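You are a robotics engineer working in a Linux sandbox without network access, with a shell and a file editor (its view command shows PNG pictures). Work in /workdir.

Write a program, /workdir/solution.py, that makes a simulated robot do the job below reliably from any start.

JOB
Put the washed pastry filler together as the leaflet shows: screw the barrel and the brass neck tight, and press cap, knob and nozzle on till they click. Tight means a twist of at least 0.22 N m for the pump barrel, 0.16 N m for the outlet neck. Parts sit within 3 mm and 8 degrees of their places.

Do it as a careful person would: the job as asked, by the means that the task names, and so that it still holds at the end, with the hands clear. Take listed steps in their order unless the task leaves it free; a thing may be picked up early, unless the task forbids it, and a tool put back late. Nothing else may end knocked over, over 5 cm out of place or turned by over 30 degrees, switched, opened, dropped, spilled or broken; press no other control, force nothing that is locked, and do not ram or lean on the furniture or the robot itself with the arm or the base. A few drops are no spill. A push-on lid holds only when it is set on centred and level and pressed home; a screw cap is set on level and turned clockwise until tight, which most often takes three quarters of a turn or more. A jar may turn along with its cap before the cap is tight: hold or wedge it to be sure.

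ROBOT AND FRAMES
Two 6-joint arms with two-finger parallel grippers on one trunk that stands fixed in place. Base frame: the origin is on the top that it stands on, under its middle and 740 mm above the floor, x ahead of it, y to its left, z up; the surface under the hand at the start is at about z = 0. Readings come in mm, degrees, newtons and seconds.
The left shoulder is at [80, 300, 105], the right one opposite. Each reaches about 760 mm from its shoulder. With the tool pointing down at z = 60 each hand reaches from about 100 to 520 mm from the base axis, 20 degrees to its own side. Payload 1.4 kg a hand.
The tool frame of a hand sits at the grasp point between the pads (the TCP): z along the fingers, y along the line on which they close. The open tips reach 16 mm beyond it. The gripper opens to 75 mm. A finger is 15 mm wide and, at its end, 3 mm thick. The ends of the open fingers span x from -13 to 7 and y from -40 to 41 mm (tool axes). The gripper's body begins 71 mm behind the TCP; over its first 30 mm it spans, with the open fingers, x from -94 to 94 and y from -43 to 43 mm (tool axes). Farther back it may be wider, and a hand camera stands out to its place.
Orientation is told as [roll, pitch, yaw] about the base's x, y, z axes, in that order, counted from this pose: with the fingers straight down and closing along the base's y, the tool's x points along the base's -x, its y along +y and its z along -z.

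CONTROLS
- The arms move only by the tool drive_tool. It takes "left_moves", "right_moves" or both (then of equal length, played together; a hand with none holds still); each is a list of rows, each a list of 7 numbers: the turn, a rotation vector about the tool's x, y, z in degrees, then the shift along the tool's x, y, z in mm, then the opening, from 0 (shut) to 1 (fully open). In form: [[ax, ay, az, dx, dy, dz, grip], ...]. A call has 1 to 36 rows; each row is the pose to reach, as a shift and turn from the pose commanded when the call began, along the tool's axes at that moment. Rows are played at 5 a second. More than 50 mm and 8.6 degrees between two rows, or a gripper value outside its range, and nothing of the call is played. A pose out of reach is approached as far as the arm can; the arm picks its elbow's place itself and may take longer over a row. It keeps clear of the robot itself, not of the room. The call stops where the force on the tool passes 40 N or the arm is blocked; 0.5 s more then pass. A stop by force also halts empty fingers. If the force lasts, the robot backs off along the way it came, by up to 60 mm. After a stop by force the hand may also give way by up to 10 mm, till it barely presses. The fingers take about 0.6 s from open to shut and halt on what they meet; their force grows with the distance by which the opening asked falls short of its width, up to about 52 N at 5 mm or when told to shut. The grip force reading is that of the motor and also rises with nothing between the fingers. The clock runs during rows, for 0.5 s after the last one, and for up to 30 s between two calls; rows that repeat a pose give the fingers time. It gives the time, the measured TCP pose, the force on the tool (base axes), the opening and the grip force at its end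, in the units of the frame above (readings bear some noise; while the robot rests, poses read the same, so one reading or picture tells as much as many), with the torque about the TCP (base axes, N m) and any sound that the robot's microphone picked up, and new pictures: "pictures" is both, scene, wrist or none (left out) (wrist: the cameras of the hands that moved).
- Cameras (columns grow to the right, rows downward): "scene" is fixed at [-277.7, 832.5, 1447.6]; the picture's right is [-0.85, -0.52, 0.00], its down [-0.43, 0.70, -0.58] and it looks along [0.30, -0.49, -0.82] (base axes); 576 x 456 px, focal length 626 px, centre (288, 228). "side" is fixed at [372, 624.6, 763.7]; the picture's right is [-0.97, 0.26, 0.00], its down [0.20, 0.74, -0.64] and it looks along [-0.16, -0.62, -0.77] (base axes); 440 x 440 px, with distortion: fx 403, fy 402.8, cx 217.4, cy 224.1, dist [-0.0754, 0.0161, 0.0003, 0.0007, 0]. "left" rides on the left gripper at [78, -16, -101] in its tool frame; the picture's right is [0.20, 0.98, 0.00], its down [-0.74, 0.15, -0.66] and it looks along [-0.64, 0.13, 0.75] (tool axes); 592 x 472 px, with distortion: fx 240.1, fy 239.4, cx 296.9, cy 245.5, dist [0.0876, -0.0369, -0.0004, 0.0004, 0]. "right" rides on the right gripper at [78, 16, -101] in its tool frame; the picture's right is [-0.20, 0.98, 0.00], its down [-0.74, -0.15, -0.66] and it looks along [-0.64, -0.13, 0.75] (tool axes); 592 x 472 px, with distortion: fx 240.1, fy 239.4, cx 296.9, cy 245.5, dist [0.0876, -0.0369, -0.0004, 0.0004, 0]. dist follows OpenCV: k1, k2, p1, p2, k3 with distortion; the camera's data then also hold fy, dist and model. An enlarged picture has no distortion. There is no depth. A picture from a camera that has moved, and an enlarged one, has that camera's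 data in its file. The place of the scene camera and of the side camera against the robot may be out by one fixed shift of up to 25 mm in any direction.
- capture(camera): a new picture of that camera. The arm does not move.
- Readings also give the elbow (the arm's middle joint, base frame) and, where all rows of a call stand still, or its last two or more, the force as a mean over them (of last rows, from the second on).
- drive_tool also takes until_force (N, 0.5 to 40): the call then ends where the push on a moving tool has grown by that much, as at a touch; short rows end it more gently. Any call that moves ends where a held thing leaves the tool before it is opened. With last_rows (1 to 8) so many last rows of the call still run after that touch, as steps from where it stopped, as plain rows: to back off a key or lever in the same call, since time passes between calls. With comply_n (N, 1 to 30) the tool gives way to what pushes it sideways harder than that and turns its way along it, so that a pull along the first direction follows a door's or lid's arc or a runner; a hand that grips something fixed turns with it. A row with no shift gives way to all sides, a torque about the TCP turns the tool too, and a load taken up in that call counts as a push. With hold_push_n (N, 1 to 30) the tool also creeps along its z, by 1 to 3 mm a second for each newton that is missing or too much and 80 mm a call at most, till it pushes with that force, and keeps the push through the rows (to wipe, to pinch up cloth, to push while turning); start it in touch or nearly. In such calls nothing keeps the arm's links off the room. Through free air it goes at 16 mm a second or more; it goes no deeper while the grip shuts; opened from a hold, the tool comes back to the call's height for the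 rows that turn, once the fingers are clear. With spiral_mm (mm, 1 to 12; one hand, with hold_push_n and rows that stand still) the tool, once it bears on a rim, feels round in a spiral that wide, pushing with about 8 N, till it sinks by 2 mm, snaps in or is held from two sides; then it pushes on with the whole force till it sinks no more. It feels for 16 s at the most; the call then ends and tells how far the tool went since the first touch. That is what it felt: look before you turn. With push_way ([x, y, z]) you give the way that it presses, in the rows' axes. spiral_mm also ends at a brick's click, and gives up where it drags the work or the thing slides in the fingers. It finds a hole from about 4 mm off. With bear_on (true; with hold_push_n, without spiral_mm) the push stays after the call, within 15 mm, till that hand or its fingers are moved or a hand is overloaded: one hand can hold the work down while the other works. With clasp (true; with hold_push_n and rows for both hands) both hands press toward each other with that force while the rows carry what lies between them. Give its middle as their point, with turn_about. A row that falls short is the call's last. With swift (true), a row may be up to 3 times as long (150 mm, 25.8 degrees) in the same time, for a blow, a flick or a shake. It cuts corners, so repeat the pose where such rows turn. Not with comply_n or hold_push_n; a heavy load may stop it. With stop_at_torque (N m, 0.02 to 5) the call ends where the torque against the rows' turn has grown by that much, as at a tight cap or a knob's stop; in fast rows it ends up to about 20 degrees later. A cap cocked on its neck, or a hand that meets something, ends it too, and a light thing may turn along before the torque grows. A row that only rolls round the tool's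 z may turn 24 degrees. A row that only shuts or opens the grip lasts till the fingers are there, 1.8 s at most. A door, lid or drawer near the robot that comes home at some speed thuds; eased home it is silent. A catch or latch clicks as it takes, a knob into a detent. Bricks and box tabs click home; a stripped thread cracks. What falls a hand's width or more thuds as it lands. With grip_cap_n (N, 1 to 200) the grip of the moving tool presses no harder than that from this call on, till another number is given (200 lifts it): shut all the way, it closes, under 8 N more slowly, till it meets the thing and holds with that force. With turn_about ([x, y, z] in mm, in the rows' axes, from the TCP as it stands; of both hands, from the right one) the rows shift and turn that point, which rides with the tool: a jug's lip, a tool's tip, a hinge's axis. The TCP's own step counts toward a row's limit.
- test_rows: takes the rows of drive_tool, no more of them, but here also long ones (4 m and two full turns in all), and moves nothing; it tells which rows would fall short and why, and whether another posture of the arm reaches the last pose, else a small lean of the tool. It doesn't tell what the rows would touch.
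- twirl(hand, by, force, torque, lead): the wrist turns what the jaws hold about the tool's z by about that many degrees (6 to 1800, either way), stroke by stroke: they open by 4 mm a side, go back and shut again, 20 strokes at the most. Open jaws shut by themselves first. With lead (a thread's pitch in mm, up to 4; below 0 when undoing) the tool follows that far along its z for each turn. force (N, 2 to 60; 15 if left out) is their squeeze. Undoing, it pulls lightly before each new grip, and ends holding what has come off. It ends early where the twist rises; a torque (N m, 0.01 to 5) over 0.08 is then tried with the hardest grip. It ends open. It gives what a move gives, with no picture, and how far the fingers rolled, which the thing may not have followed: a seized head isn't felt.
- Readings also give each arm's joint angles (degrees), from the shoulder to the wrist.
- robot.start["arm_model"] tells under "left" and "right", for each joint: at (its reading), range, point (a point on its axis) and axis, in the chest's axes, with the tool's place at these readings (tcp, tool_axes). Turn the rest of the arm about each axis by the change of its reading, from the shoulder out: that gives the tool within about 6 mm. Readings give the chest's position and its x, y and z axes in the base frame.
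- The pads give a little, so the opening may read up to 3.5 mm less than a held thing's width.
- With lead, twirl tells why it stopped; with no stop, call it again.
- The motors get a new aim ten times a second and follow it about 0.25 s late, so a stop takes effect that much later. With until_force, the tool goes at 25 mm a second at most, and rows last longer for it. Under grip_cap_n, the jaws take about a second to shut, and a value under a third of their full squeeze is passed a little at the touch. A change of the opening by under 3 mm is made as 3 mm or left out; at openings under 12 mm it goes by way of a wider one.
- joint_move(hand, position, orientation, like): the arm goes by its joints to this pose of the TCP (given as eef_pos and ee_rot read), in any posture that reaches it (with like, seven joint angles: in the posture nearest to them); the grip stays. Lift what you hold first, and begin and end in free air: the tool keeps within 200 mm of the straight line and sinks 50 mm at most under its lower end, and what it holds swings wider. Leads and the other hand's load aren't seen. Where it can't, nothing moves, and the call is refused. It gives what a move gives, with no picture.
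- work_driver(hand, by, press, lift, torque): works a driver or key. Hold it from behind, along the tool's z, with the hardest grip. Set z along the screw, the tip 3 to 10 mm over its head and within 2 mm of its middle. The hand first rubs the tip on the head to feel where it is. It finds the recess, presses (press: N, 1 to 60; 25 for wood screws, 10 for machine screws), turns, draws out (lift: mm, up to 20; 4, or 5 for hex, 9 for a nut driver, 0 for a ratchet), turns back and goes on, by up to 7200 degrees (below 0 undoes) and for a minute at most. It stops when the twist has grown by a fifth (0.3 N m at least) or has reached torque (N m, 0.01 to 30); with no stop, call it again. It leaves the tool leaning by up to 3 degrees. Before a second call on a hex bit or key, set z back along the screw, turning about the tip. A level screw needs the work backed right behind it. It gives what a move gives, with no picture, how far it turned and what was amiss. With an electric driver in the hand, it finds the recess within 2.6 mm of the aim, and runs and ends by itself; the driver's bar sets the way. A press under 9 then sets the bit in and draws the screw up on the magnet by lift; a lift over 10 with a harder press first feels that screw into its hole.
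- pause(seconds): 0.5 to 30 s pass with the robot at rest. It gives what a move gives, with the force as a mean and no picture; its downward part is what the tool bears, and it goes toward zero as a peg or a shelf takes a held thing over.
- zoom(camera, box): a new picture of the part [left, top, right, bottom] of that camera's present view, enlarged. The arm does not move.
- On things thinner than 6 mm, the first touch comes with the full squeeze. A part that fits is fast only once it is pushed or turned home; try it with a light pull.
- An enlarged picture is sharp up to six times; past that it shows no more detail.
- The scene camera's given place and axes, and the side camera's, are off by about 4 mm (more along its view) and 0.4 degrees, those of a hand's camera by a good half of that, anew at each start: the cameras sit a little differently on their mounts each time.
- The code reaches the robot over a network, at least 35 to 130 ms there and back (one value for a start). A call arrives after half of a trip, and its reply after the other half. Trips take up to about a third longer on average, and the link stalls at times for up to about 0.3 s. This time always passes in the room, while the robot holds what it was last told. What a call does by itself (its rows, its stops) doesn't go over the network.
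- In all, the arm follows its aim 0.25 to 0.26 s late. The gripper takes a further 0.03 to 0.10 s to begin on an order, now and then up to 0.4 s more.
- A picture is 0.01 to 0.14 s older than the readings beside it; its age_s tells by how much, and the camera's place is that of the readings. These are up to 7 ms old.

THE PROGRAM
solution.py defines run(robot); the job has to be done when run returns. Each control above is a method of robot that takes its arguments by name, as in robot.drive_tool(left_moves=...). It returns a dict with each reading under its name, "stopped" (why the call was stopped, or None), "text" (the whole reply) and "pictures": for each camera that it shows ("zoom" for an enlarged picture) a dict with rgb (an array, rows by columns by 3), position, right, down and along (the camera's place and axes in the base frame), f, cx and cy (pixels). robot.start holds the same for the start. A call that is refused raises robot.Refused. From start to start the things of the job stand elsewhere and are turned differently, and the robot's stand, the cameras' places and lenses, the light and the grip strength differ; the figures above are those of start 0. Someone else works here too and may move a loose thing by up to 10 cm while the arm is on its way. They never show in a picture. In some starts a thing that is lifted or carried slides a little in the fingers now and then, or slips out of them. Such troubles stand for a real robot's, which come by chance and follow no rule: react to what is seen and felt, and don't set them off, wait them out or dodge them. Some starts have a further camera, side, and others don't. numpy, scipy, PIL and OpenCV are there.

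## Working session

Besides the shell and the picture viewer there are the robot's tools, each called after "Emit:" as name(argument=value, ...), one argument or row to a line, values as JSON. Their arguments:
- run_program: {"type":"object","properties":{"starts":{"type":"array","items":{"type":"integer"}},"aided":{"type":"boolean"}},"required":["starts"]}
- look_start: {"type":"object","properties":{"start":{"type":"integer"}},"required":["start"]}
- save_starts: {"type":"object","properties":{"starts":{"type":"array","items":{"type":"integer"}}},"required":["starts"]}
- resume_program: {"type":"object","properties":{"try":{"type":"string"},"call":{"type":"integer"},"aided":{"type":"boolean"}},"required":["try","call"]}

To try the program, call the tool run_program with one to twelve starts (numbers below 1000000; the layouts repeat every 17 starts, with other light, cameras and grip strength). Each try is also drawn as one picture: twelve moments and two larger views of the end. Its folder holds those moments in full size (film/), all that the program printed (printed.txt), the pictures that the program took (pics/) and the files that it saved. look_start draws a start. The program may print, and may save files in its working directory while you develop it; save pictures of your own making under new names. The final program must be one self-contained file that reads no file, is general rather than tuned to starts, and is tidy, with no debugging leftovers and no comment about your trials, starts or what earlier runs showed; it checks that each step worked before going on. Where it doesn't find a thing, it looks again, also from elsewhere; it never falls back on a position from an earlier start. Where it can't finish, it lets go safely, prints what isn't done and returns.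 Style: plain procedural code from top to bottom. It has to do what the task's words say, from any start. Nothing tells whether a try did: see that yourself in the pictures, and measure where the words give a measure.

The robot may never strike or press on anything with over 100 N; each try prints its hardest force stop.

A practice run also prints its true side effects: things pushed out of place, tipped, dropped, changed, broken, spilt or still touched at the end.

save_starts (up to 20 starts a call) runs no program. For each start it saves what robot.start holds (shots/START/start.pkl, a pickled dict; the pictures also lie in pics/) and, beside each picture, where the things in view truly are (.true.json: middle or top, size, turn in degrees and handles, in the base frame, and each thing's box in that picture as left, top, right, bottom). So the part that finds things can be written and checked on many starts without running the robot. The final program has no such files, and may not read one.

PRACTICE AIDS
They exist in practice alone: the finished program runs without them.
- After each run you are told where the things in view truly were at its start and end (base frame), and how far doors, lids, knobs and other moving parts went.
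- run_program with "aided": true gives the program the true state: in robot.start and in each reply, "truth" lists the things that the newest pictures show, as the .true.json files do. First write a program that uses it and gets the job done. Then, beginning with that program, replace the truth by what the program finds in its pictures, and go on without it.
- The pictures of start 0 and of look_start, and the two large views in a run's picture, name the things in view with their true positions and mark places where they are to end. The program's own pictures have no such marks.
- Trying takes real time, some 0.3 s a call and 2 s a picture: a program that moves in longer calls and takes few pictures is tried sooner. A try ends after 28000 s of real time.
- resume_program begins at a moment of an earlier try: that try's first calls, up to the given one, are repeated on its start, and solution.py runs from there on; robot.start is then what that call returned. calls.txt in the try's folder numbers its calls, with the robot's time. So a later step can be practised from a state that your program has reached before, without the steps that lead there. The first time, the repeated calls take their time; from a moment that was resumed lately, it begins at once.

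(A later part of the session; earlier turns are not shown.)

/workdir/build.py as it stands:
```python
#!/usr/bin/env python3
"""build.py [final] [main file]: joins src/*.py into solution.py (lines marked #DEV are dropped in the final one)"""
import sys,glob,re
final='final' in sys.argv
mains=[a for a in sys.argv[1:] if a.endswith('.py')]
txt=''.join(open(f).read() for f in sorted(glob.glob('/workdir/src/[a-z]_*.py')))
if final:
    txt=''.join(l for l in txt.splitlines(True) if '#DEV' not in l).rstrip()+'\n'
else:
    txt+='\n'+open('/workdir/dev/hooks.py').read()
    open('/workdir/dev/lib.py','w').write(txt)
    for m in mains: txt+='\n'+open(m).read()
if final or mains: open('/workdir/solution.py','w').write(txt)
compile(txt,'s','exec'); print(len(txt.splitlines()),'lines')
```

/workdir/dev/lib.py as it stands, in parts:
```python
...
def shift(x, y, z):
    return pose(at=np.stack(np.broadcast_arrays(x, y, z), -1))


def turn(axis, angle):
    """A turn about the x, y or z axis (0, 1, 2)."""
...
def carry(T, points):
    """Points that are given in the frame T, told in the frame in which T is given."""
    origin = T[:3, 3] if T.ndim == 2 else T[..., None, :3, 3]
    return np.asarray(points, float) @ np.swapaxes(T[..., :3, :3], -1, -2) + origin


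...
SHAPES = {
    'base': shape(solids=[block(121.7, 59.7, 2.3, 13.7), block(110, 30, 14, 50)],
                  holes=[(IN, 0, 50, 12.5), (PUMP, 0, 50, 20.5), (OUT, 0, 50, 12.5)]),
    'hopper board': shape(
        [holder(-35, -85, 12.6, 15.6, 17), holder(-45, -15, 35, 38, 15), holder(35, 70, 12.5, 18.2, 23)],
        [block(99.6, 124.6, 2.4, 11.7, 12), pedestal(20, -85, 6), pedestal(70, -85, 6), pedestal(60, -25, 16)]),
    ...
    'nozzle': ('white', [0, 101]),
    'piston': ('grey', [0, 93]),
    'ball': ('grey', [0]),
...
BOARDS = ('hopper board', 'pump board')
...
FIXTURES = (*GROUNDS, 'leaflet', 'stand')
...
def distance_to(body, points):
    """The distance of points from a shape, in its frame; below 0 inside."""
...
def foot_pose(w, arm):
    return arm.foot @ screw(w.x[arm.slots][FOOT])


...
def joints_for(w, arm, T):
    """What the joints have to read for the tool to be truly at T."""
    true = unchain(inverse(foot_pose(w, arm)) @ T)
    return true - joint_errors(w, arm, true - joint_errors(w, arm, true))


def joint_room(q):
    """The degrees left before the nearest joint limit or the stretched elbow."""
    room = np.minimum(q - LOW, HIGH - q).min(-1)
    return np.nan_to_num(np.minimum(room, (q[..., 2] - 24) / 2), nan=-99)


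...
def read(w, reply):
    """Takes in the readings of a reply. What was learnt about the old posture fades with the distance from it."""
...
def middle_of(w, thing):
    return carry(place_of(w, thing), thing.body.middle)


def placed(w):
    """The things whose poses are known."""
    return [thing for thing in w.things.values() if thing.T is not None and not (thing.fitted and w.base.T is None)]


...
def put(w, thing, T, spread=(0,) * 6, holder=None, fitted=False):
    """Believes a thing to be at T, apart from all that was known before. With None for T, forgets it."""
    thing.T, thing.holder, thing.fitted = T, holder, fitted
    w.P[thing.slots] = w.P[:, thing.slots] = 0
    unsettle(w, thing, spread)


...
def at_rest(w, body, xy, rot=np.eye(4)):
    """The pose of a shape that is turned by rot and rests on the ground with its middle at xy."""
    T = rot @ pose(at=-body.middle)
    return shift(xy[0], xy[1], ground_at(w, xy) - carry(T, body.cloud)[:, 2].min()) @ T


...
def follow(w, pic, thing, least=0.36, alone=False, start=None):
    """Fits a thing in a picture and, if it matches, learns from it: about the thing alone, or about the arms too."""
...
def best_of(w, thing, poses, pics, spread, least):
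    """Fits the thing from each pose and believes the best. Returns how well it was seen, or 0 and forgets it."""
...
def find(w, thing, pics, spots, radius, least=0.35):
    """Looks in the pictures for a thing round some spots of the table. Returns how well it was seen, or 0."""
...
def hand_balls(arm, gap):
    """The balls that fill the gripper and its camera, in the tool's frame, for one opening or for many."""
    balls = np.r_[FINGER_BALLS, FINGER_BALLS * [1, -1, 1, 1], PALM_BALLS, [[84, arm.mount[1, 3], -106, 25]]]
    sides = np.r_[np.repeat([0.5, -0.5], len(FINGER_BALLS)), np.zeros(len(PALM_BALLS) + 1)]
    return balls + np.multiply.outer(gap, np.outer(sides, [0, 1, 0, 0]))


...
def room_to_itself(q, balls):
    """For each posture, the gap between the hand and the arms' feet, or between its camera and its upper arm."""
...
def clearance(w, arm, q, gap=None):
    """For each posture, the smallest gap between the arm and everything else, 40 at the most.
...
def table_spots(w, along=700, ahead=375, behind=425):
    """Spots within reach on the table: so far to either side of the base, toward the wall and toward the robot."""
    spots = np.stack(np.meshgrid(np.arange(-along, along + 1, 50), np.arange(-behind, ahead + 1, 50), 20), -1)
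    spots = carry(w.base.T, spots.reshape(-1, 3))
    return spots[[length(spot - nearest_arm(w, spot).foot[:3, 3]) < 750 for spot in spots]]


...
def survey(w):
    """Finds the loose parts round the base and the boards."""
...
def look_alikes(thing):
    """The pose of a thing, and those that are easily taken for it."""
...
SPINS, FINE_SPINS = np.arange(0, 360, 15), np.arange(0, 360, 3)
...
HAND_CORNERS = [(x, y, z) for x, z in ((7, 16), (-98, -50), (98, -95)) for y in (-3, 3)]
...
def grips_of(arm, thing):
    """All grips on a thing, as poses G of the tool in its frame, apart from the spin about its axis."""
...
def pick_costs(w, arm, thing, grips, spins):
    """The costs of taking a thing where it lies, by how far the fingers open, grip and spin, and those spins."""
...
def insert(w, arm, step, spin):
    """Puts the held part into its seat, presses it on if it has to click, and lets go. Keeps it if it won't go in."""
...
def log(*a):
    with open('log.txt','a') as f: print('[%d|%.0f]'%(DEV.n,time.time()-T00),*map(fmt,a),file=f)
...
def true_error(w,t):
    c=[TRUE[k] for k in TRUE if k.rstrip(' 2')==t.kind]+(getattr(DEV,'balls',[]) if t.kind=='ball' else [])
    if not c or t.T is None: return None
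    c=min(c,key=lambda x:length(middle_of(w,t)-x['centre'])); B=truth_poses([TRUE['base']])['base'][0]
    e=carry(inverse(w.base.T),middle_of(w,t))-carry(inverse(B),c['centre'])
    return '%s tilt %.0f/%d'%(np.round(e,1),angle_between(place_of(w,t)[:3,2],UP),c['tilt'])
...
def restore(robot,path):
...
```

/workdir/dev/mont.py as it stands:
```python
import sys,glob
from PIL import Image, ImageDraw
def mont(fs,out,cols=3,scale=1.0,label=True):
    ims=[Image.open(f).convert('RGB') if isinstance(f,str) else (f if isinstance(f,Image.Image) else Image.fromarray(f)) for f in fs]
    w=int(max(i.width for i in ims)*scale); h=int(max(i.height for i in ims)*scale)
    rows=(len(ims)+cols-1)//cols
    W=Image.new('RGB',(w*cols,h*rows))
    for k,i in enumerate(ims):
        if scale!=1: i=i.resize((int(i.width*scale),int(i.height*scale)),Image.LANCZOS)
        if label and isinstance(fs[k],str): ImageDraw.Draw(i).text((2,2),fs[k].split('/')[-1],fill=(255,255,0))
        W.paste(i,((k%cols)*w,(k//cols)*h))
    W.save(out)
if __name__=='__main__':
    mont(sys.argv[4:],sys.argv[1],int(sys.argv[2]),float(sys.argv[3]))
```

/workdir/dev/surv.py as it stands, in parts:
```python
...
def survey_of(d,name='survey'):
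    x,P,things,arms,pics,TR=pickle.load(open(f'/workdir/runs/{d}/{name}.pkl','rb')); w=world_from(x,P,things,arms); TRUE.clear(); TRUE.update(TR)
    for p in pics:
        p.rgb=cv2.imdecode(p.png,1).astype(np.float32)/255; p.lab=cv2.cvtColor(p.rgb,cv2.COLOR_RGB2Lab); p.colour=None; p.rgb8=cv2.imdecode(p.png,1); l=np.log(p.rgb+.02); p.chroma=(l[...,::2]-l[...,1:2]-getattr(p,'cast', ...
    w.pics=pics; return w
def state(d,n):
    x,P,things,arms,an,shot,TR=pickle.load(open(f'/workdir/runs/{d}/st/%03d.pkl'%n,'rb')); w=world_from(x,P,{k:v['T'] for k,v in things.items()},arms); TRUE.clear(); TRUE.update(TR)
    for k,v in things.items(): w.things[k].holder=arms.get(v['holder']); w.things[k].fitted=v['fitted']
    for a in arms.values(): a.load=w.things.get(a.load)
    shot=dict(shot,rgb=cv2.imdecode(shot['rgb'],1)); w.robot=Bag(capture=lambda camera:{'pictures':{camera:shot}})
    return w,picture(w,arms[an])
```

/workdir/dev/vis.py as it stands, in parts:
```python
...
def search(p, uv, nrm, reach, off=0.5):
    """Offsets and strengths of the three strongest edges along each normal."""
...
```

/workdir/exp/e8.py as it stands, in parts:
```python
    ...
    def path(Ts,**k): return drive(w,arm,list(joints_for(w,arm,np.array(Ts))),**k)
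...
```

View /tmp/m.png

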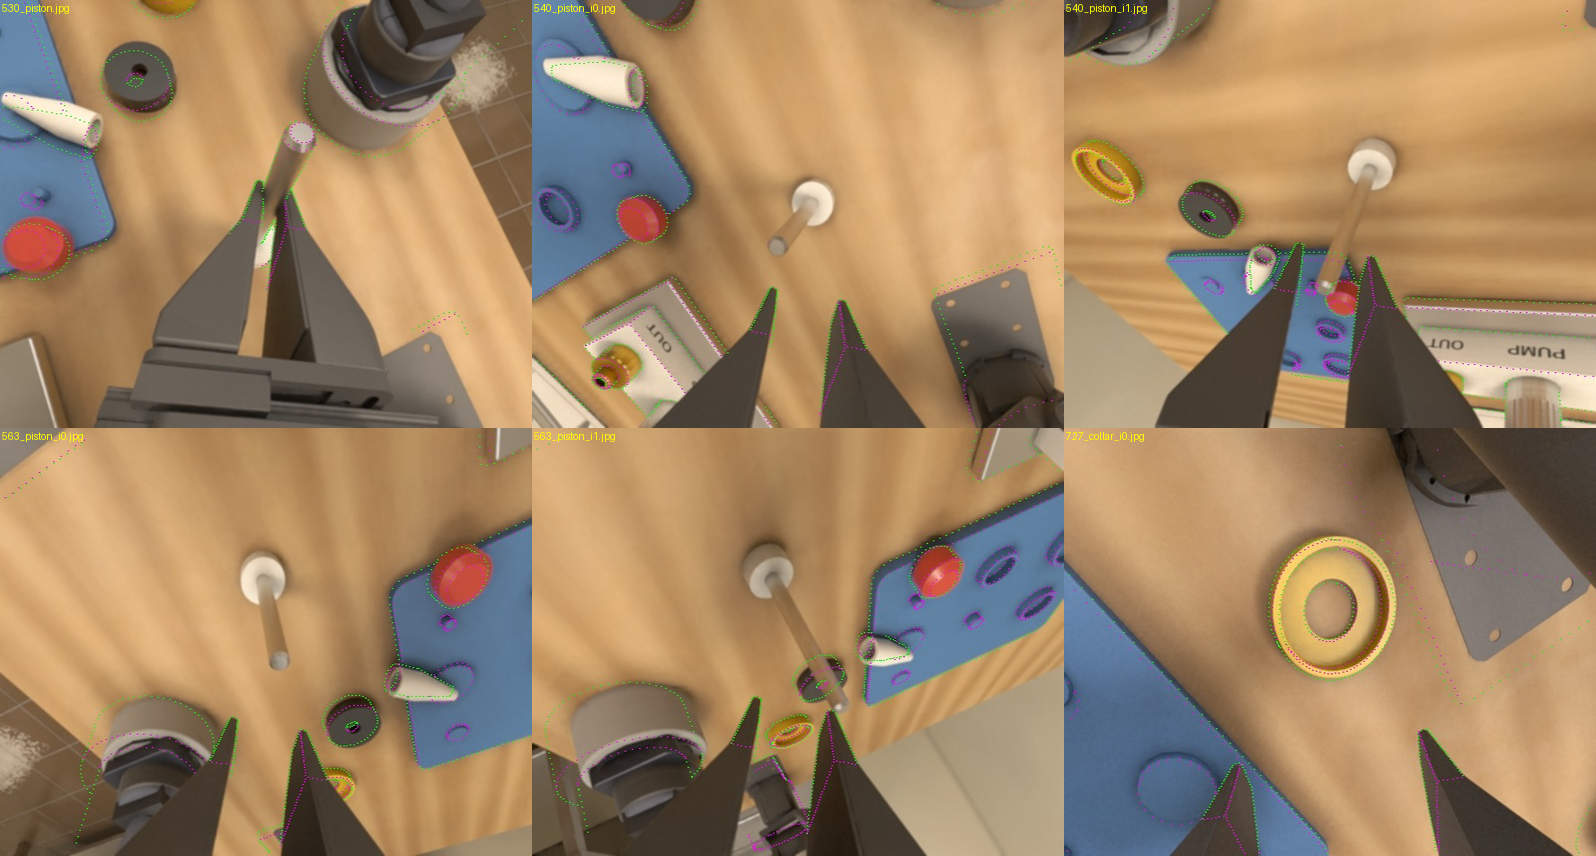

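```bash
cd /workdir; export OMP_NUM_THREADS=1 OPENBLAS_NUM_THREADS=1; grep -H "inspect " runs/0[3]*/log.txt | python3 -c "
import sys,re,numpy as np,collections
R=collections.defaultdict(list)
for l in sys.stdin:
    m=re.search(r'runs/(\S+)/log.txt:\[(\d+)\|\d+\] inspect ([a-z]+)( 2)? \[([^\]]*)\] (0\.\d+)\s*(\[([^\]]*)\])?',l)
    if m and m.group(8) and np.linalg.norm(np.array(m.group(8).split(),float))<8: R[m.group(3)].append(float(m.group(6)))
for k,v in R.items(): print(k,len(v),np.percentile(v,[0,3,10,25,50]).round(2))
"; cat > /tmp/p1.py <<'E'
import sys,glob,pickle,re,time,os; sys.path.insert(0,'/workdir/dev')
from surv import *
import lib
lib.log=lambda *a:None; lib.snap=lambda *a:None
kind=sys.argv[1]; cols=sys.argv[2].split(','); pat=sys.argv[3]
for f in sorted(glob.glob('/workdir/runs/%s/log.txt'%pat)):
    d=f.split('/')[-2]
    if not os.path.isdir(f[:-7]+'st'): continue
    have=sorted(int(x[:-4]) for x in os.listdir(f[:-7]+'st'))
    for l in open(f):
        m=re.match(r'\[(\d+)\|\d+\] inspect %s \[([^\]]*)\]'%kind,l)
        if not m: continue
        n=int(m.group(1)); ns=[k for k in have if n-5<k<=n][-2:]
        if not ns: continue
        pics=[]
        for k in ns:
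            w,pic=state(d,k)
            for t in [w.base]+[t for t in placed(w) if t.name in BOARDS or t.fitted]: follow(w,pic,t)
            pics.append(pic)
        th=w.things[kind]; point=np.array(m.group(2).split(),float); T0=th.T; out=[]
        for c in cols:
            th.colour=c; poses=[T0,at_rest(w,th.body,point)] if T0 is not None else []
            if find(w,th,pics,[point],30,0.1): poses+=look_alikes(th)
            s=best_of(w,th,poses,pics,[3,3,3,7,7,15],0.05); out.append('%s %.2f %s'%(c,s,true_error(w,th)))
        print(d,n,point.round(),' | '.join(out),flush=True)
E
(python3 /tmp/p1.py piston grey,steel '03[89]*' > /tmp/o1.txt 2>&1 &); timeout 500 python3 /tmp/p1.py piston grey,steel '04[12]*'; sleep 20; cat /tmp/o1.txt
```

```text
cage 57 [0.46 0.49 0.59 0.67 0.69]
gasket 53 [0.65 0.65 0.65 0.77 0.81]
ball 96 [0.41 0.43 0.57 0.61 0.64]
barrel 58 [0.43 0.46 0.49 0.52 0.55]
neck 63 [0.42 0.45 0.49 0.54 0.59]
piston 51 [0.36 0.39 0.41 0.48 0.57]
cap 39 [0.43 0.53 0.56 0.61 0.64]
knob 50 [0.63 0.64 0.65 0.73 0.76]
nozzle 64 [0.43 0.55 0.59 0.67 0.76]
collar 37 [0.53 0.59 0.63 0.65 0.72]
hopper 36 [0.59 0.62 0.64 0.68 0.71]
cover 45 [0.48 0.49 0.49 0.62 0.85]
041_start115 444 [ 652. -330.   68.] grey 0.59 [ 1.   0.2 -1.1] tilt 0/0 | steel 0.69 [ 1.   0.2 -1. ] tilt 0/0
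041_start118 418 [ 402. -464.   69.] grey 0.56 [-0.8  1.3  0.4] tilt 0/0 | steel 0.63 [-0.7  1.2  0.4] tilt 0/0
041_start121 561 [ 400. -177.   23.] grey 0.33 [ 0.7  0.3 -2.2] tilt 92/90 | steel 0.42 [ 0.3 -0.4 -0.8] tilt 92/90
041_start121 573 [ 394. -178.   20.] grey 0.49 [-6.7 -0.4 -1.3] tilt 91/90 | steel 0.57 [-6.7 -0.4 -1.3] tilt 91/90
041_start121 605 [ 190. -160.   10.] grey 0.42 [ 0.1  3.  -1. ] tilt 96/95 | steel 0.47 [ 0.2  3.2 -1.2] tilt 96/95
041_start121 617 [ 194. -162.   11.] grey 0.48 [-2.3  0.6 -1.6] tilt 95/95 | steel 0.51 [-0.7  1.   1.1] tilt 96/95
041_start121 625 [ 189. -158.   10.] grey 0.37 [ 1.2  4.7 -0.9] tilt 95/95 | steel 0.49 [ 2.5  3.  -1.3] tilt 94/95
042_start124 535 [448. -73.  66.] grey 0.46 [ 4.4  1.  -2. ] tilt 1/0 | steel 0.56 [ 4.6  0.9 -1.9] tilt 1/0
042_start125 499 [ 344. -413.   69.] grey 0.64 [ 0.6  0.8 -0.3] tilt 0/0 | steel 0.71 [ 0.6  0.8 -0.3] tilt 0/0
042_start126 477 [ 338. -268.   69.] grey 0.61 [ 1.9  1.4 -0.2] tilt 0/0 | steel 0.70 [ 1.9  1.5 -0.2] tilt 0/0
042_start127 557 [ 372. -314.   69.] grey 0.57 [ 0.3  0.9 -0.5] tilt 0/0 | steel 0.62 [ 0.3  0.8 -0.5] tilt 0/0
042_start128 585 [ 488. -105.    8.] grey 0.42 [ 0.7  1.6 -4.4] tilt 95/95 | steel 0.52 [-1.   1.1 -1.2] tilt 95/95
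042_start128 612 [130. 100.  57.] grey 0.39 [-0.5 -0.3  0.4] tilt 0/0 | steel 0.56 [-0.5 -0.2  0.3] tilt 0/0
042_start129 412 [ 293. -113.   69.] grey 0.55 [-0.5  0.9 -0.8] tilt 0/0 | steel 0.63 [-0.5  0.9 -0.8] tilt 0/0
042_start130 494 [ 411. -334.   68.] grey 0.61 [-0.3  1.1 -0.7] tilt 0/0 | steel 0.70 [-0.3  1.1 -0.8] tilt 0/0
042_start131 513 [429. 128.  10.] grey 0.46 [0.5 2.8 0.3] tilt 95/95 | steel 0.47 [ 0.6  1.6 -0.1] tilt 95/95
042_start131 540 [150.  80.  59.] grey 0.35 [ 0.3 -1.4  2.1] tilt 0/0 | steel 0.51 [ 0.3 -1.4  2.1] tilt 0/0
042_start131 563 [155.  92.  58.] grey 0.35 [0.5 2.4 2.1] tilt 0/0 | steel 0.55 [0.6 2.4 2. ] tilt 0/0
042_start132 469 [ 654. -326.   68.] grey 0.61 [ 0.5  1.  -0.4] tilt 0/0 | steel 0.70 [ 0.4  0.7 -0.2] tilt 0/0
042_start133 628 [ 627. -300.   69.] grey 0.60 [0.6 1.  0. ] tilt 0/0 | steel 0.64 [ 0.6  1.  -0.2] tilt 0/0
042_start133 636 [ 627. -299.   70.] grey 0.58 [ 2.9  0.7 -0.7] tilt 1/0 | steel 0.64 [ 3.1  0.7 -0.8] tilt 1/0
042_start134 463 [ 428. -313.   69.] grey 0.57 [ 1.   1.8 -1.7] tilt 0/0 | steel 0.67 [ 1.   1.9 -1.8] tilt 0/0
042_start135 536 [ 402. -467.   68.] grey 0.58 [-0.3  1.4  0. ] tilt 0/0 | steel 0.65 [-0.3  1.4  0. ] tilt 0/0
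038_start100 500 [ 431. -312.   68.] grey 0.56 [1.1 0.1 0.1] tilt 0/0 | steel 0.69 [1.1 0.1 0.1] tilt 0/0
038_start101 439 [ 405. -464.   69.] grey 0.57 [-0.7  1.5  0.1] tilt 0/0 | steel 0.65 [-0.7  1.5  0. ] tilt 0/0
038_start102 469 [ 371. -314.   71.] grey 0.58 [-0.5  0.9 -0.3] tilt 0/0 | steel 0.65 [-0.6  0.7 -0.1] tilt 0/0
038_start103 439 [ 390. -120.   68.] grey 0.68 [ 0.5  1.3 -0.1] tilt 1/0 | steel 0.73 [ 0.5  1.3 -0.1] tilt 1/0
038_start104 493 [ 407. -180.   18.] grey 0.58 [ 0.6 -0.5 -0.2] tilt 91/90 | steel 0.63 [ 0.6 -0.5 -0.2] tilt 91/90
038_start104 515 [ 190. -180.   10.] grey 0.36 [-2.7  1.6  2. ] tilt 103/95 | steel 0.47 [-0.3 -0.5 -0.2] tilt 96/95
038_start104 544 [130.  80.  57.] grey 0.41 [-0.3 -0.3  0.4] tilt 0/0 | steel 0.55 [-0.3 -0.2  0.2] tilt 0/0
038_start105 430 [ 458. -181.   70.] grey 0.51 [ 0.   1.  -1.1] tilt 0/0 | steel 0.61 [ 0.   1.1 -1.2] tilt 0/0
038_start106 496 [ 315. -325.   69.] grey 0.65 [ 0.4  1.  -0.5] tilt 0/0 | steel 0.72 [ 0.4  1.  -0.5] tilt 0/0
038_start107 468 [448. -70.  69.] grey 0.66 [ 0.2 -0.1 -0.5] tilt 0/0 | steel 0.72 [ 0.2 -0.1 -0.5] tilt 0/0
038_start108 404 [ 350. -413.   70.] grey 0.65 [ 0.3  0.5 -0.4] tilt 0/0 | steel 0.72 [ 0.4  0.6 -0.4] tilt 0/0
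038_start109 433 [ 340. -270.   68.] grey 0.60 [ 1.8  1.9 -0.4] tilt 0/0 | steel 0.68 [ 1.9  1.8 -0.3] tilt 0/0
038_start110 502 [ 375. -313.   68.] grey 0.60 [-0.2  0.9 -0.5] tilt 0/0 | steel 0.66 [-0.2  0.9 -0.5] tilt 0/0
038_start111 549 [ 496. -106.   13.] grey 0.41 [-2.1  0.5 -2.3] tilt 95/95 | steel 0.53 [-2.   0.4 -2.1] tilt 95/95
038_start111 581 [130. 100.  57.] grey 0.43 [-0.9 -0.6 -0.1] tilt 0/0 | steel 0.60 [-0.9 -0.6 -0.1] tilt 0/0
```

```bash
cd /workdir; export OMP_NUM_THREADS=1 OPENBLAS_NUM_THREADS=1; cat > /tmp/p2.py <<'E'
import sys,glob,pickle,re,time,os; sys.path.insert(0,'/workdir/dev')
from surv import *
import lib
lib.log=lambda *a:None; lib.snap=lambda *a:None
for f in sorted(glob.glob('/workdir/runs/%s/survey.pkl'%sys.argv[1])):
    d=f.split('/')[-2]; w=survey_of(d); pics=w.pics
    fitted=[t for t in w.things.values() if t.name not in FIXTURES and t.T is not None]
    for t in fitted: t.fitted=True
    if w.things['piston'].T is not None: continue
    for th in w.things.values():
        if th.name=='piston': break
        if th.name not in FIXTURES and th.T is None: find(w,th,pics,table_spots(w,450,200,250),50,0.3)
    out=[]
    for c in ('grey','steel'):
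        th.colour=c; s=find(w,th,pics,table_spots(w,450,200,250),50,0.1); e=true_error(w,th)
        th.not_at=[middle_of(w,th)+[x,y,z] for x in (-35,0,35) for y in (-35,0,35) for z in (0,-50)]; g=find(w,th,pics,table_spots(w,450,200,250),50,0.1); th.not_at=[]
        out.append('%s %.2f %s ghost %.2f'%(c,s,e,g))
    print(d,' | '.join(out),flush=True)
E
cat > /tmp/p3.py <<'E'
import sys,glob,pickle,re,time,os; sys.path.insert(0,'/workdir/dev')
from surv import *
import lib
lib.log=lambda *a:None; lib.snap=lambda *a:None
rng=np.random.default_rng(0); R=[]
for f in sorted(glob.glob('/workdir/runs/042*/log.txt')):
    d=f.split('/')[-2]; have=sorted(int(x[:-4]) for x in os.listdir(f[:-7]+'st'))
    for l in open(f):
        m=re.match(r'\[(\d+)\|\d+\] inspect (cap|collar|nozzle|cage) \[([^\]]*)\]',l)
        if not m or (d.endswith('134') and int(m.group(1))>730): continue
        n=int(m.group(1)); ns=[k for k in have if n-5<k<=n][-2:]; pics=[]
        for k in ns:
            w,pic=state(d,k)
            for t in [w.base]+[t for t in placed(w) if t.name in BOARDS or t.fitted]: follow(w,pic,t)
            pics.append(pic)
        th=w.things['piston']; point=np.array(m.group(3).split(),float); a=rng.uniform(0,6.3); point=point+60*np.array([np.cos(a),np.sin(a),0]); out=[]
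        for c in ('grey','steel'):
            th.colour=c; poses=[at_rest(w,th.body,point,turn(2,a*100)@turn(1,95)),at_rest(w,th.body,point)]
            if find(w,th,pics,[point],30): poses+=look_alikes(th)
            out.append(best_of(w,th,poses,pics,[3,3,3,7,7,15],0.05))
        R.append(out)
print(len(R),np.percentile(R,[50,75,90,97,100],axis=0).round(2).T)
E
(timeout 560 python3 /tmp/p3.py > /tmp/o1.txt 2>&1;  ) & timeout 560 python3 /tmp/p2.py '04*'; wait; cat /tmp/o1.txt
```

```text
041_start112 grey 0.52 [ 1.5  0.7 -0.5] tilt 0/0 ghost 0.29 | steel 0.63 [ 1.5  0.8 -0.5] tilt 0/0 ghost 0.40
041_start115 grey 0.58 [ 3.5  0.2 -2.7] tilt 0/0 ghost 0.30 | steel 0.69 [ 3.6  0.2 -2.8] tilt 0/0 ghost 0.33
041_start118 grey 0.57 [ 0.1  1.6 -0.5] tilt 0/0 ghost 0.24 | steel 0.65 [ 0.1  1.6 -0.5] tilt 0/0 ghost 0.33
041_start121 grey 0.50 [-2.6 -0.3  4.5] tilt 91/90 ghost 0.29 | steel 0.59 [-2.6 -0.3  4.5] tilt 91/90 ghost 0.41
042_start124 grey 0.44 [ 0.   2.8 -4.4] tilt 0/0 ghost 0.26 | steel 0.50 [-0.   2.8 -4.7] tilt 0/0 ghost 0.29
042_start126 grey 0.66 [ 2.1  1.5 -1.3] tilt 0/0 ghost 0.23 | steel 0.74 [ 2.1  1.5 -1.3] tilt 0/0 ghost 0.35
042_start128 grey 0.45 [-0.8  0.4 -1.7] tilt 93/95 ghost 0.19 | steel 0.50 [-0.7  0.1 -1.5] tilt 93/95 ghost 0.19
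042_start129 grey 0.47 [-0.2  0.  -0.6] tilt 0/0 ghost 0.26 | steel 0.61 [-0.2  0.  -0.6] tilt 0/0 ghost 0.35
042_start130 grey 0.65 [-0.2  1.4 -2.1] tilt 0/0 ghost 0.14 | steel 0.69 [-0.2  1.4 -2.1] tilt 0/0 ghost 0.22
042_start131 grey 0.56 [0.4 1.7 0.4] tilt 97/95 ghost 0.26 | steel 0.52 [0.7 3.4 0.2] tilt 95/95 ghost 0.25
042_start132 grey 0.62 [ 3.2  0.8 -2.1] tilt 0/0 ghost 0.12 | steel 0.72 [ 3.3  0.8 -2.2] tilt 0/0 ghost 0.15
042_start133 grey 0.63 [ 0.8  0.9 -0.7] tilt 0/0 ghost 0.16 | steel 0.69 [ 0.9  0.9 -0.9] tilt 0/0 ghost 0.15
042_start135 grey 0.59 [-0.   1.5 -1.5] tilt 0/0 ghost 0.13 | steel 0.67 [-0.1  1.5 -1.6] tilt 0/0 ghost 0.20
65 [[0.   0.   0.03 0.08 0.19]
 [0.   0.06 0.09 0.12 0.24]]
```

```bash
cd /workdir; export OMP_NUM_THREADS=1 OPENBLAS_NUM_THREADS=1; sed -i "s/'piston': ('grey', \[0, 93\])/'piston': ('steel', [0, 93])/" src/b_shapes.py; python3 build.py; sed -n 80,169p src/e_room.py; cat > /tmp/c1.py <<'E'
import sys; sys.path.insert(0,'/workdir/dev')
from surv import *
import lib
lib.log=lambda *a:print(*map(fmt,a))
w=restore(None,'/workdir/runs/042_start134/cp/0727.pkl'); th=w.things['collar']; print(th.T[:3,3])
for arm in w.arms.values():
    g=grips_of(arm,th); print(arm.name,arm.foot[:3,3],foot_pose(w,arm)[:3,3],len(g.G),np.unique(g.lean))
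    tools=(th.T@turn(2,SPINS))@g.G[:,None]; T=tools.reshape(-1,4,4); q=joints_for(w,arm,T); lean=np.repeat(g.lean,len(SPINS))
    ok=(joint_room(q)>0.5)&(carry(T,HAND_CORNERS)[...,2].min(-1)>-1.5); print(' reachable',ok.sum())
    q=q[ok]; lean=lean[ok]; T=T[ok]; gap=np.full(len(q),61.)
    c=clearance(w,arm,q,gap); s=room_to_itself(q,hand_balls(arm,gap))
    for i in np.argsort(-c)[:8]: print('  ',lean[i],c[i].round(1),s[i].round(1),q[i].round(),T[i,:3,2].round(2),T[i,:3,1].round(2))
E
python3 /tmp/c1.py
```

```text
2437 lines
    centres = np.concatenate([carry(tools, balls[..., :3]), links], 1)
    radii = np.r_[balls.reshape(-1, *balls.shape[-2:])[0, :, 3], link_radii]
    gaps = np.minimum(gaps, room_round(w, centres, radii).min(1))
    if gap is None:
        other = other_arm(w, arm)
        tool, places, sizes = link_balls(w, other, other.q)
        for place, size in (*zip(places, sizes + 10), (carry(tool, [-20, 0, -60]), 125)):
            gaps = np.minimum(gaps, (length(centres[:, ::-2] - place) - radii[::-2]).min(1) - size)
    return gaps


def waypoints(start, goals, step=40, swing=8):
    """Postures that lead through the goals, with the tool going no more mm and degrees from one to the next."""
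    out = []
    for goal in goals:
        count = 1
        while True:
            postures = start + (goal - start) * np.linspace(0, 1, count + 1)[:, None]
            tools = chain(postures)[-1]
            moves = inverse(tools[:-1]) @ tools[1:]
            angles = np.degrees(np.arccos(np.clip((np.trace(moves, axis1=1, axis2=2) - 2) / 2, -1, 1)))
            excess = max(length(moves[:, :3, 3]).max() / step, angles.max() / swing)
            if excess <= 1:
                break
            count = int(count * excess) + 1
        out += list(postures[1:])
        start = goal
    return out


def route(w, arm, goal, margin):
    """Postures that lead to the goal through free air, or None. The margin shrinks toward ends that have less."""
    ends = np.array([arm.q, goal])
    tools, limits = tool_pose(w, arm, ends), np.minimum(clearance(w, arm, ends) - 1.5, margin)

    def free(postures):
        away = length(tool_pose(w, arm, postures)[:, None, :3, 3] - tools[:, :3, 3])
        return clearance(w, arm, postures) > np.minimum((limits + 0.2 * away).min(1), margin)

    strays = np.random.default_rng(0).normal([0, -12, 0, 0, 0, 0], [20, 14, 18, 25, 25, 25], (30, 6))
    nodes = np.concatenate([np.clip(ends[:, None] + np.r_[DETOURS, strays], LOW + 3, HIGH - 3).reshape(-1, 6),
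                            [[q[0], -15, 85, 70, 0, q[5]] for q in ends],
                            *[joints_for(w, arm, shift(0, 0, up) @ tools @ shift(0, 0, -back))
                              for up, back in ((40, 0), (100, 0), (20, 50))]])
    nodes = nodes[joint_room(nodes) > 0]
    nodes = np.r_[ends, nodes[free(nodes)]]
    costs, passed = length((nodes[:, None] - nodes) * [1.5, 1.5, 1, 0.7, 0.5, 0.3]) + 3, set()
    for _ in range(250):
        onward, path = dijkstra(costs, indices=1, return_predecessors=True)[1], [0]
        while path[-1] > 1 or len(path) == 1:
            path.append(onward[path[-1]])
        if path[-1] < 0:
            break
        for a, b in zip(path, path[1:]):
            if (a, b) not in passed and not free(np.array(waypoints(nodes[a], [nodes[b]], 12, 5))).all():
                costs[[a, b]] += 2
                costs[:, [a, b]] += 2
                costs[a, b] = costs[b, a] = np.inf
                break
            passed.add((a, b))
        else:
            return list(nodes[path[1:]])
    return None


def views_of(w, arm, target, distance, slant=12, floor=0, avoid=()):
    """Postures from which the camera sees the target well, best first, with all of the hand over the floor height.

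    Slant is the wanted angle from straight above, and avoid lists directions from the target that are not wanted."""
    rng = np.random.default_rng(0)
    bearing, lean, roll, far, aim = rng.uniform([0, 0, 0, -0.25, 14], [360, 70, 360, 0.7, 32], (14000, 5)).T
    cameras = shift(*target) @ turn(2, bearing) @ turn(1, lean) @ shift(0, 0, distance * np.exp(far))
    cameras = cameras @ turn(0, 180) @ turn(2, roll) @ turn(0, -aim)
    tools = cameras @ inverse(arm.mount)
    q = joints_for(w, arm, tools)
    cost = np.abs(lean - slant) + 70 * np.abs(far) + 0.5 * np.abs(aim - 25)
    cost += 0.12 * length(q - arm.q) + 0.15 * np.abs(q[:, 4])
    for way in avoid:
        cost += 1.5 * np.maximum(35 - angle_between(cameras[:, :3, 3] - target, way), 0)
    fair, balls = np.nonzero(joint_room(q) > 3)[0], hand_balls(arm, 75)
    fair = fair[(carry(tools[fair], balls[:, :3])[..., 2] - balls[:, 3]).min(1, initial=999) > floor]
    for thing in standing(w):
        if length(middle_of(w, thing) - target) > 15:
            back = inverse(place_of(w, thing))
            cost[fair] += 60 * hidden_by(thing.body, carry(back, cameras[fair, :3, 3]), carry(back, target + 3 * UP))
    for batch in np.array_split(fair[np.argsort(cost[fair])][:600], 10):
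        if len(batch):
            yield from q[batch[clearance(w, arm, q[batch]) > 22]]


[ 134.63 -270.8     0.68]
left [ 60.  299.9  64.1] [ 50.22 299.92  64.75] 136 [-165 -150 -143 -136 -129 -122 -114  -90  -66  -58  -51  -44  -37  -30  -20  -10    0   10   20   30   37   44   51   58   66   90  114  122  129  136  143  150  165  180]
 reachable 51
   -51 -26.1 -26.1 [-73.  45.  78.  16.  35.  31.] [-0.39 -0.67 -0.63] [ 0.87 -0.5  -0.01]
   -44 -29.1 -29.1 [-73.  58.  49.  48.  38.  51.] [-0.49 -0.49 -0.72] [ 0.71 -0.71 -0.  ]
   -44 -30.6 -30.6 [-73.  58.  48.  48.  38.  51.] [-0.49 -0.49 -0.72] [ 0.71 -0.71 -0.  ]
   -51 -34.1 -34.1 [-76.  40.  87.   4.  22.  17.] [-0.2  -0.75 -0.63] [ 0.97 -0.26 -0.01]
   -51 -37.1 -37.1 [-79.  38.  92.  -2.   9.   4.] [-0.   -0.78 -0.63] [ 1.    0.   -0.01]
   -44 -38.1 -38.1 [-75.  49.  67.  29.  30.  34.] [-0.35 -0.6  -0.72] [ 0.87 -0.5  -0.01]
   -44 -39.1 -39.1 [-77.  44.  77.  18.  19.  18.] [-0.18 -0.67 -0.72] [ 0.97 -0.26 -0.01]
   -51 -39.1 -39.1 [-83.  38.  92.  -2.  -6.  -8.] [ 0.2  -0.75 -0.63] [ 0.97  0.26 -0.01]
right [  60.  -300.1   64.1] [  48.93 -301.45   64.91] 136 [-165 -150 -143 -136 -129 -122 -114  -90  -66  -58  -51  -44  -37  -30  -20  -10    0   10   20   30   37   44   51   58   66   90  114  122  129  136  143  150  165  180]
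 reachable 410
   30 -9.8 -9.8 [  7.   9. 135.  68.  -6.   4.] [-0.51 -0.   -0.86] [-0.  1.  0.]
   30 -10.6 -10.6 [ -2.   8. 136.  67.  -9.   9.] [-0.49  0.13 -0.86] [ 0.26  0.97 -0.  ]
   30 -12.1 -11.6 [ -1.   8. 137.  66.  -9.   9.] [-0.49  0.13 -0.86] [ 0.26  0.97 -0.  ]
   30 -12.7 -12.7 [  7.   9. 135.  67.  -6.   4.] [-0.51 -0.   -0.86] [-0.  1.  0.]
   37 -12.9 -11.1 [ 25.  17. 131.  71.   0.  -7.] [-0.53 -0.3  -0.8 ] [-0.5   0.87  0.  ]
   37 -13.0 -10.1 [ -3.  16. 133.  70. -10.   8.] [-0.59  0.16 -0.8 ] [ 0.26  0.97 -0.  ]
   37 -13.0 -3.1 [  7.  17. 131.  71.  -6.   3.] [-0.61 -0.   -0.79] [-0.  1.  0.]
   37 -13.0 -11.6 [ 34.  16. 132.  70.   4. -12.] [-0.43 -0.43 -0.8 ] [-0.71  0.71  0.  ]
```

```bash
cd /workdir; export OMP_NUM_THREADS=1 OPENBLAS_NUM_THREADS=1; cat > /tmp/c2.py <<'E'
import sys,time; sys.path.insert(0,'/workdir/dev')
from surv import *
import lib
lib.log=lambda *a:None
exec(open('/tmp/c2_patch.py').read())
w=restore(None,'/workdir/runs/042_start134/cp/0727.pkl')
for t in w.things.values():
    if t.name not in ('stand','base'): put(w,t,None)
w.base.T=shift(600,0,0)@turn(2,-90)
for a in w.arms.values(): w.x[a.slots]=0
for spec in sys.argv[1:]:
    kind,tilt,yaw=spec.split(':'); th=w.things[kind]; arms=list(w.arms.values()); g=grips_of(arms[0],th); print(spec,len(g.G)); t0=time.time()
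    rows=[]
    for x in range(200,-1,-20):
        s='%4d '%x
        for y in range(-500,1,25):
            T=at_rest(w,th.body,(x,y),turn(2,int(yaw))@turn(1,int(tilt))); put(w,th,T)
            if distance_to(SHAPES['stand'],carry(T,th.body.cloud)).min()<2: s+='#'; continue
            c=min(pick_costs(w,a,th,g,SPINS)[0].min() for a in arms)
            s+='X' if np.isinf(c) else 'o' if c>60 else '.'
        print(s,flush=True)
    put(w,th,None); print('%.0fs'%(time.time()-t0))
E
: > /tmp/c2_patch.py; (python3 /tmp/c2.py cap:0:0 knob:0:0 cover:0:0 > /tmp/o1.txt &) ; timeout 550 python3 /tmp/c2.py collar:0:0 cage:0:0 neck:90:30 ; sleep 5; cat /tmp/o1.txt
```

```text
collar:0:0 136
 200 .....................
 180 .....................
 160 .......oXo...........
 140 ......XXXXX..........
 120 ....#########........
 100 ...###########.......
  80 ...###########......#
  60 ...###########....###
  40 ...###########....###
  20 ...###########...####
   0 ....#########....####
13s
cage:0:0 438
 200 .....................
 180 .....................
 160 .....................
 140 .......XXX...........
 120 ......XXXXX..........
 100 ....#########........
  80 ....#########........
  60 ....#########......##
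  40 ....#########o....###
  20 ....#########.....###
   0 ......XXXXXo......###
145s
neck:90:30 185
 200 .....................
 180 .....................
 160 .....................
 140 ......XXXX...........
 120 ....#########........
 100 ....##########.......
  80 ...###########......#
  60 ...###########.....##
  40 ...###########....###
  20 ...##########o....###
   0 ....#########....####
20s
cap:0:0 136
 200 .....................
 180 .....................
 160 .......oXo...........
 140 ......XXXXX..........
 120 ....#########........
 100 ...###########.......
  80 ...###########......#
  60 ...###########....###
  40 ...###########....###
  20 ...###########...####
   0 ....#########....####
16s
knob:0:0 142
 200 .....................
 180 .....................
 160 .....................
 140 ......oXXXo..........
 120 ....oXXX#XXo.........
 100 ....#########........
  80 ...o#########X.......
  60 ...o#########X.....##
  40 ...o#########X....###
  20 ....#########.....###
   0 .....XXX#XXXo.....###
28s
cover:0:0 46
 200 .....................
 180 .....................
 160 .....................
 140 ....#########........
 120 ...###########.......
 100 ...###########.......
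  80 ...###########....###
  60 ...###########...####
  40 ...###########...####
  20 ...###########...####
   0 ...###########...####
18s
```

```bash
cd /workdir; ls exp dev; grep -l test_rows exp/* dev/* 2>/dev/null; grep -rh "itself\|own body\|falls short\|fell short" runs/0[0-4]*/log.txt | sed 's/^\[[0-9|]*\] //' | cut -c1-150 | sort | uniq -c | sort -rn | head
```

```text
dev:
__pycache__
audit.py
ba.py
cam.py
downs.py
fake.py
fits
geo.py
geofit.py
hooks.py
kin.py
lg.sh
lib.py
models.py
mont.py
mv.py
overseat.py
qq.sh
replay.py
res.sh
resurvey.py
sub.py
surv.py
vis.py

exp:
again.py
e1.py
e10.py
e11.py
e2.py
e3.py
e4.py
e5.py
e6.py
e7.py
e8.py
e9.py
leaf.py
none.py
r.py
r2.py
r3.py
r4.py
tape.py
exp/e11.py
```

```bash
cd /workdir; cat exp/e11.py; grep -l "test_rows" runs/*/calls.txt | head; for f in $(grep -l "test_rows" runs/*/calls.txt | head -2); do d=$(dirname $f); ls $d; head -c 2500 $d/printed.txt; head -c 1500 $d/log.txt; done
```

```text
def run(robot):
    w=new_world(robot); arm=w.arms['right']; rng=np.random.default_rng(1); out=[]
    while len(out)<260:
        q=rng.uniform([-20,-60,110,30,-60,-118],[110,20,175,88,60,118])
        T=chain(q)[-1]
        if not(40<length(T[:2,3])<190 and -50<T[2,3]<120 and T[2,2]<-0.6): continue
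        qs=arm.q+(q-arm.q)*np.r_[np.linspace(.1,.6,6),np.linspace(.61,1,30)][:,None]
        rows=[[*np.roll(unscrew(inverse(chain(arm.q)[-1])@T),3).tolist(),0.6] for T in chain(qs)[-1]]
        try: r=robot.test_rows(right_moves=rows)['text']
        except robot.Refused as e: r='REF '+str(e)
        out.append((qs,r))
    pickle.dump((arm.foot,arm.mount,out),open('probe.pkl','wb'))
runs/004_start0/calls.txt
runs/025_start0/calls.txt
calls.txt
film
film.png
pics
printed.txt
solution.py
/workdir/runs/004_start0 2 True
[0, 0, 0] -> [ 0.1 -0.1  0.1] [399.7 296.6 123.6] [-0.4, -0.5, 0.6] [0.6, -0.2, 0.2] [0.2, 24.6, 0.0, 74.8, 80.1, 89.6, 0.8] 0.8 0.53
time_s: 0.8
left_eef_pos: [399.7, 296.6, 123.6]
left_ee_rot: [-0.4, -0.5, 0.6]
left_force: [0.6, -0.2, 0.2]
left_mean force: [0.33, -0.17, 0.1]
left_ft_torque: [-0.01, 0.01, 0.02]
left_finger_gap: 75.0
left_grip_force: 0.1
left_joint angles: [0.2, 24.6, 0.0, 74.8, 80.1, 89.6, 0.8]
left_elbow: [190.1, 298.8, 345.0]
right_eef_pos: [399.4, -296.4, 130.8]
right_ee_rot: [0.5, -0.5, -0.4]
right_force: [-0.4, 0.2, 0.5]
right_mean force: [-0.06, -0.17, 0.22]
right_ft_torque: [0.06, 0.01, -0.03]
right_finger_gap: 75.0
right_grip_force: 0.0
right_joint angles: [0.3, 24.8, 0.0, 72.9, 81.8, 89.5, 0.7]
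right_elbow: [191.0, -298.9, 344.9]
left joints allow a turn about the tool's z of: [120.0, -120.0]
chest position: [-0.0, -0.0, 105.1]
chest axes: [[1.0, 0.0, 0.0], [0.0, 1.0, 0.0], [0.0, 0.0, 1.0]]
dict_keys(['stopped', 'text', 'time_s', 'left_eef_pos', 'left_ee_rot', 'left_force', 'left_mean force', 'left_ft_torque', 'left_finger_gap', 'left_grip_force', 'left_joint angles', 'left_elbow', 'right_eef_pos', 'right_ee_rot', 'right_force', 'right_mean force', 'right_ft_torque', 'right_finger_gap', 'right_grip_force', 'right_joint angles', 'right_elbow', "left joints allow a turn about the tool's z of", 'chest position', 'chest axes', 'pictures'])
[0, 0, 50] -> [ 0.9  0.6 32.8] [400.6 297.2 156.4] [-0.4, -1.3, 0.6] [-1.7, -1.0, -0.1] [0.2, 25.2, 0.0, 66.3, 87.2, 89.6, 0.8] 1.7 0.66
[0, 0, 0] -> [-1.4 -0.2 -0.5] [399.2 297.  155.9] [-0.4, -1.0, 0.6] [4.4, -0.5, 1.8] [0.2, 25.2, 0.0, 66.5, 87.3, 89.6, 0.8] 2.5 0.49
[0, 0, 0] -> [ 0.   0.  -0.1] [399.2 297.  155.8] [-0.4, -1.0, 0.6] [4.0, -0.6, 2.0] [0.2, 25.1, 0.0, 66.5, 87.3, 89.6, 0.8] 4.3 1.01
[1.5, 0, 0] -> [ 0.8 -0.2  0.3] [400.  296.8 156.1] [-0.4, -1.2, 0.6] [-5.8, -0.5, -3.3] [0.2, 25.2, 0.0, 66.3, 87.3, 89.6, 0.8] 5.0 0.5
[1.5, 0, 0] -> [0.8 0.  0.5] [400.8 296.8 156.6] [-0.4, -1.2, 0.6] [-6.4, -0.9, -2.8] [0.2, 25.4, 0.0, 65.9, 87.4, 89.6, 0.8] 5.8 0.96
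[1.5, 0, 0] -> [ 1.7  0.1 -1. ] [402.5 296.9 155.6] [-0.4, -1.2, 0.6] [-6.1, 0.1, -2.9] [0.2, 25.9, 0.0, 65.5, 87.5, 89.6, 0.8] 6.5 0.47
[1.5, 0, 0] -> [ 0.5 -0.1 -0.5] [403.  296.8 155.1] [-0.4, -1.1, 0.6] [-5.5, -0.2, -2.7] [0.2, 26.0, 0.0, 65.3, 87.5, 89.6, 0.8] 7.3 0.54
[1.5, 0, 0] -> [ 1.8 -0.2 -0.1] [404.8 296.6 155. ] [-0.4, -1.2, 0.6] [-6.5, -0.4, -2.9] [0.2, 26.4, 0.0, 64.8, 87.5, 89.6, 0.8] 8.calls.txt
film
film.png
pics
printed.txt
probe.pkl
solution.pyhead: cannot open 'runs/004_start0/log.txt' for reading: No such file or directory
head: cannot open 'runs/025_start0/log.txt' for reading: No such file or directory
```

```bash
cd /workdir; export OMP_NUM_THREADS=1 OPENBLAS_NUM_THREADS=1; cat > /tmp/c3.py <<'E'
import sys,re,collections; sys.path.insert(0,'/workdir/dev')
from surv import *
foot,mount,out=pickle.load(open('/workdir/runs/025_start0/probe.pkl','rb'))
print(collections.Counter(re.sub(r'[-\d.]+','#',r)[:260] for q,r in out).most_common(6))
print(out[0][1][:600]); print(out[3][1][:600])
E
python3 /tmp/c3.py
```

```text
[('every row is in reach', 106), ("right hand would fall short: row #, # (row #: the arm would meet the robot's body; short by # mm and # degrees; no clear posture reaches the last pose from here; it does with the tool turned by [#, #, #] degrees about the base axes)", 9), ("right hand would fall short: row #, #, #, #, #, #, #, #, #, #, #, #, # (row #: the arm would meet the robot's body; short by # mm and # degrees; no clear posture reaches the last pose from here)", 8), ("right hand would fall short: row #, #, #, #, #, #, #, #, #, #, #, #, #, #, #, # (row #: the arm would meet the robot's body; short by # mm and # degrees; no clear posture reaches the last pose from here)", 8), ("right hand would fall short: row # (row #: the arm would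 meet the robot's body; short by # mm and # degrees; no clear posture reaches the last pose from here; it does with the tool turned by [#, #, #] degrees about the base axes)", 7), ("right hand would fall short: row #, #, #, #, #, #, #, #, #, #, #, #, #, #, #, #, #, #, #, #, #, #, #, # (row #: the arm would meet the robot's body; short by # mm and # degrees; no clear posture reaches the last pose from here)", 7)]
every row is in reach
right hand would fall short: row 33, 34, 35, 36 (row 33: the arm would meet the robot's body; short by 5.0 mm and 2.0 degrees; no clear posture reaches the last pose from here; it does with the tool turned by [-2.0, 11.0, -10.0] degrees about the base axes)
```

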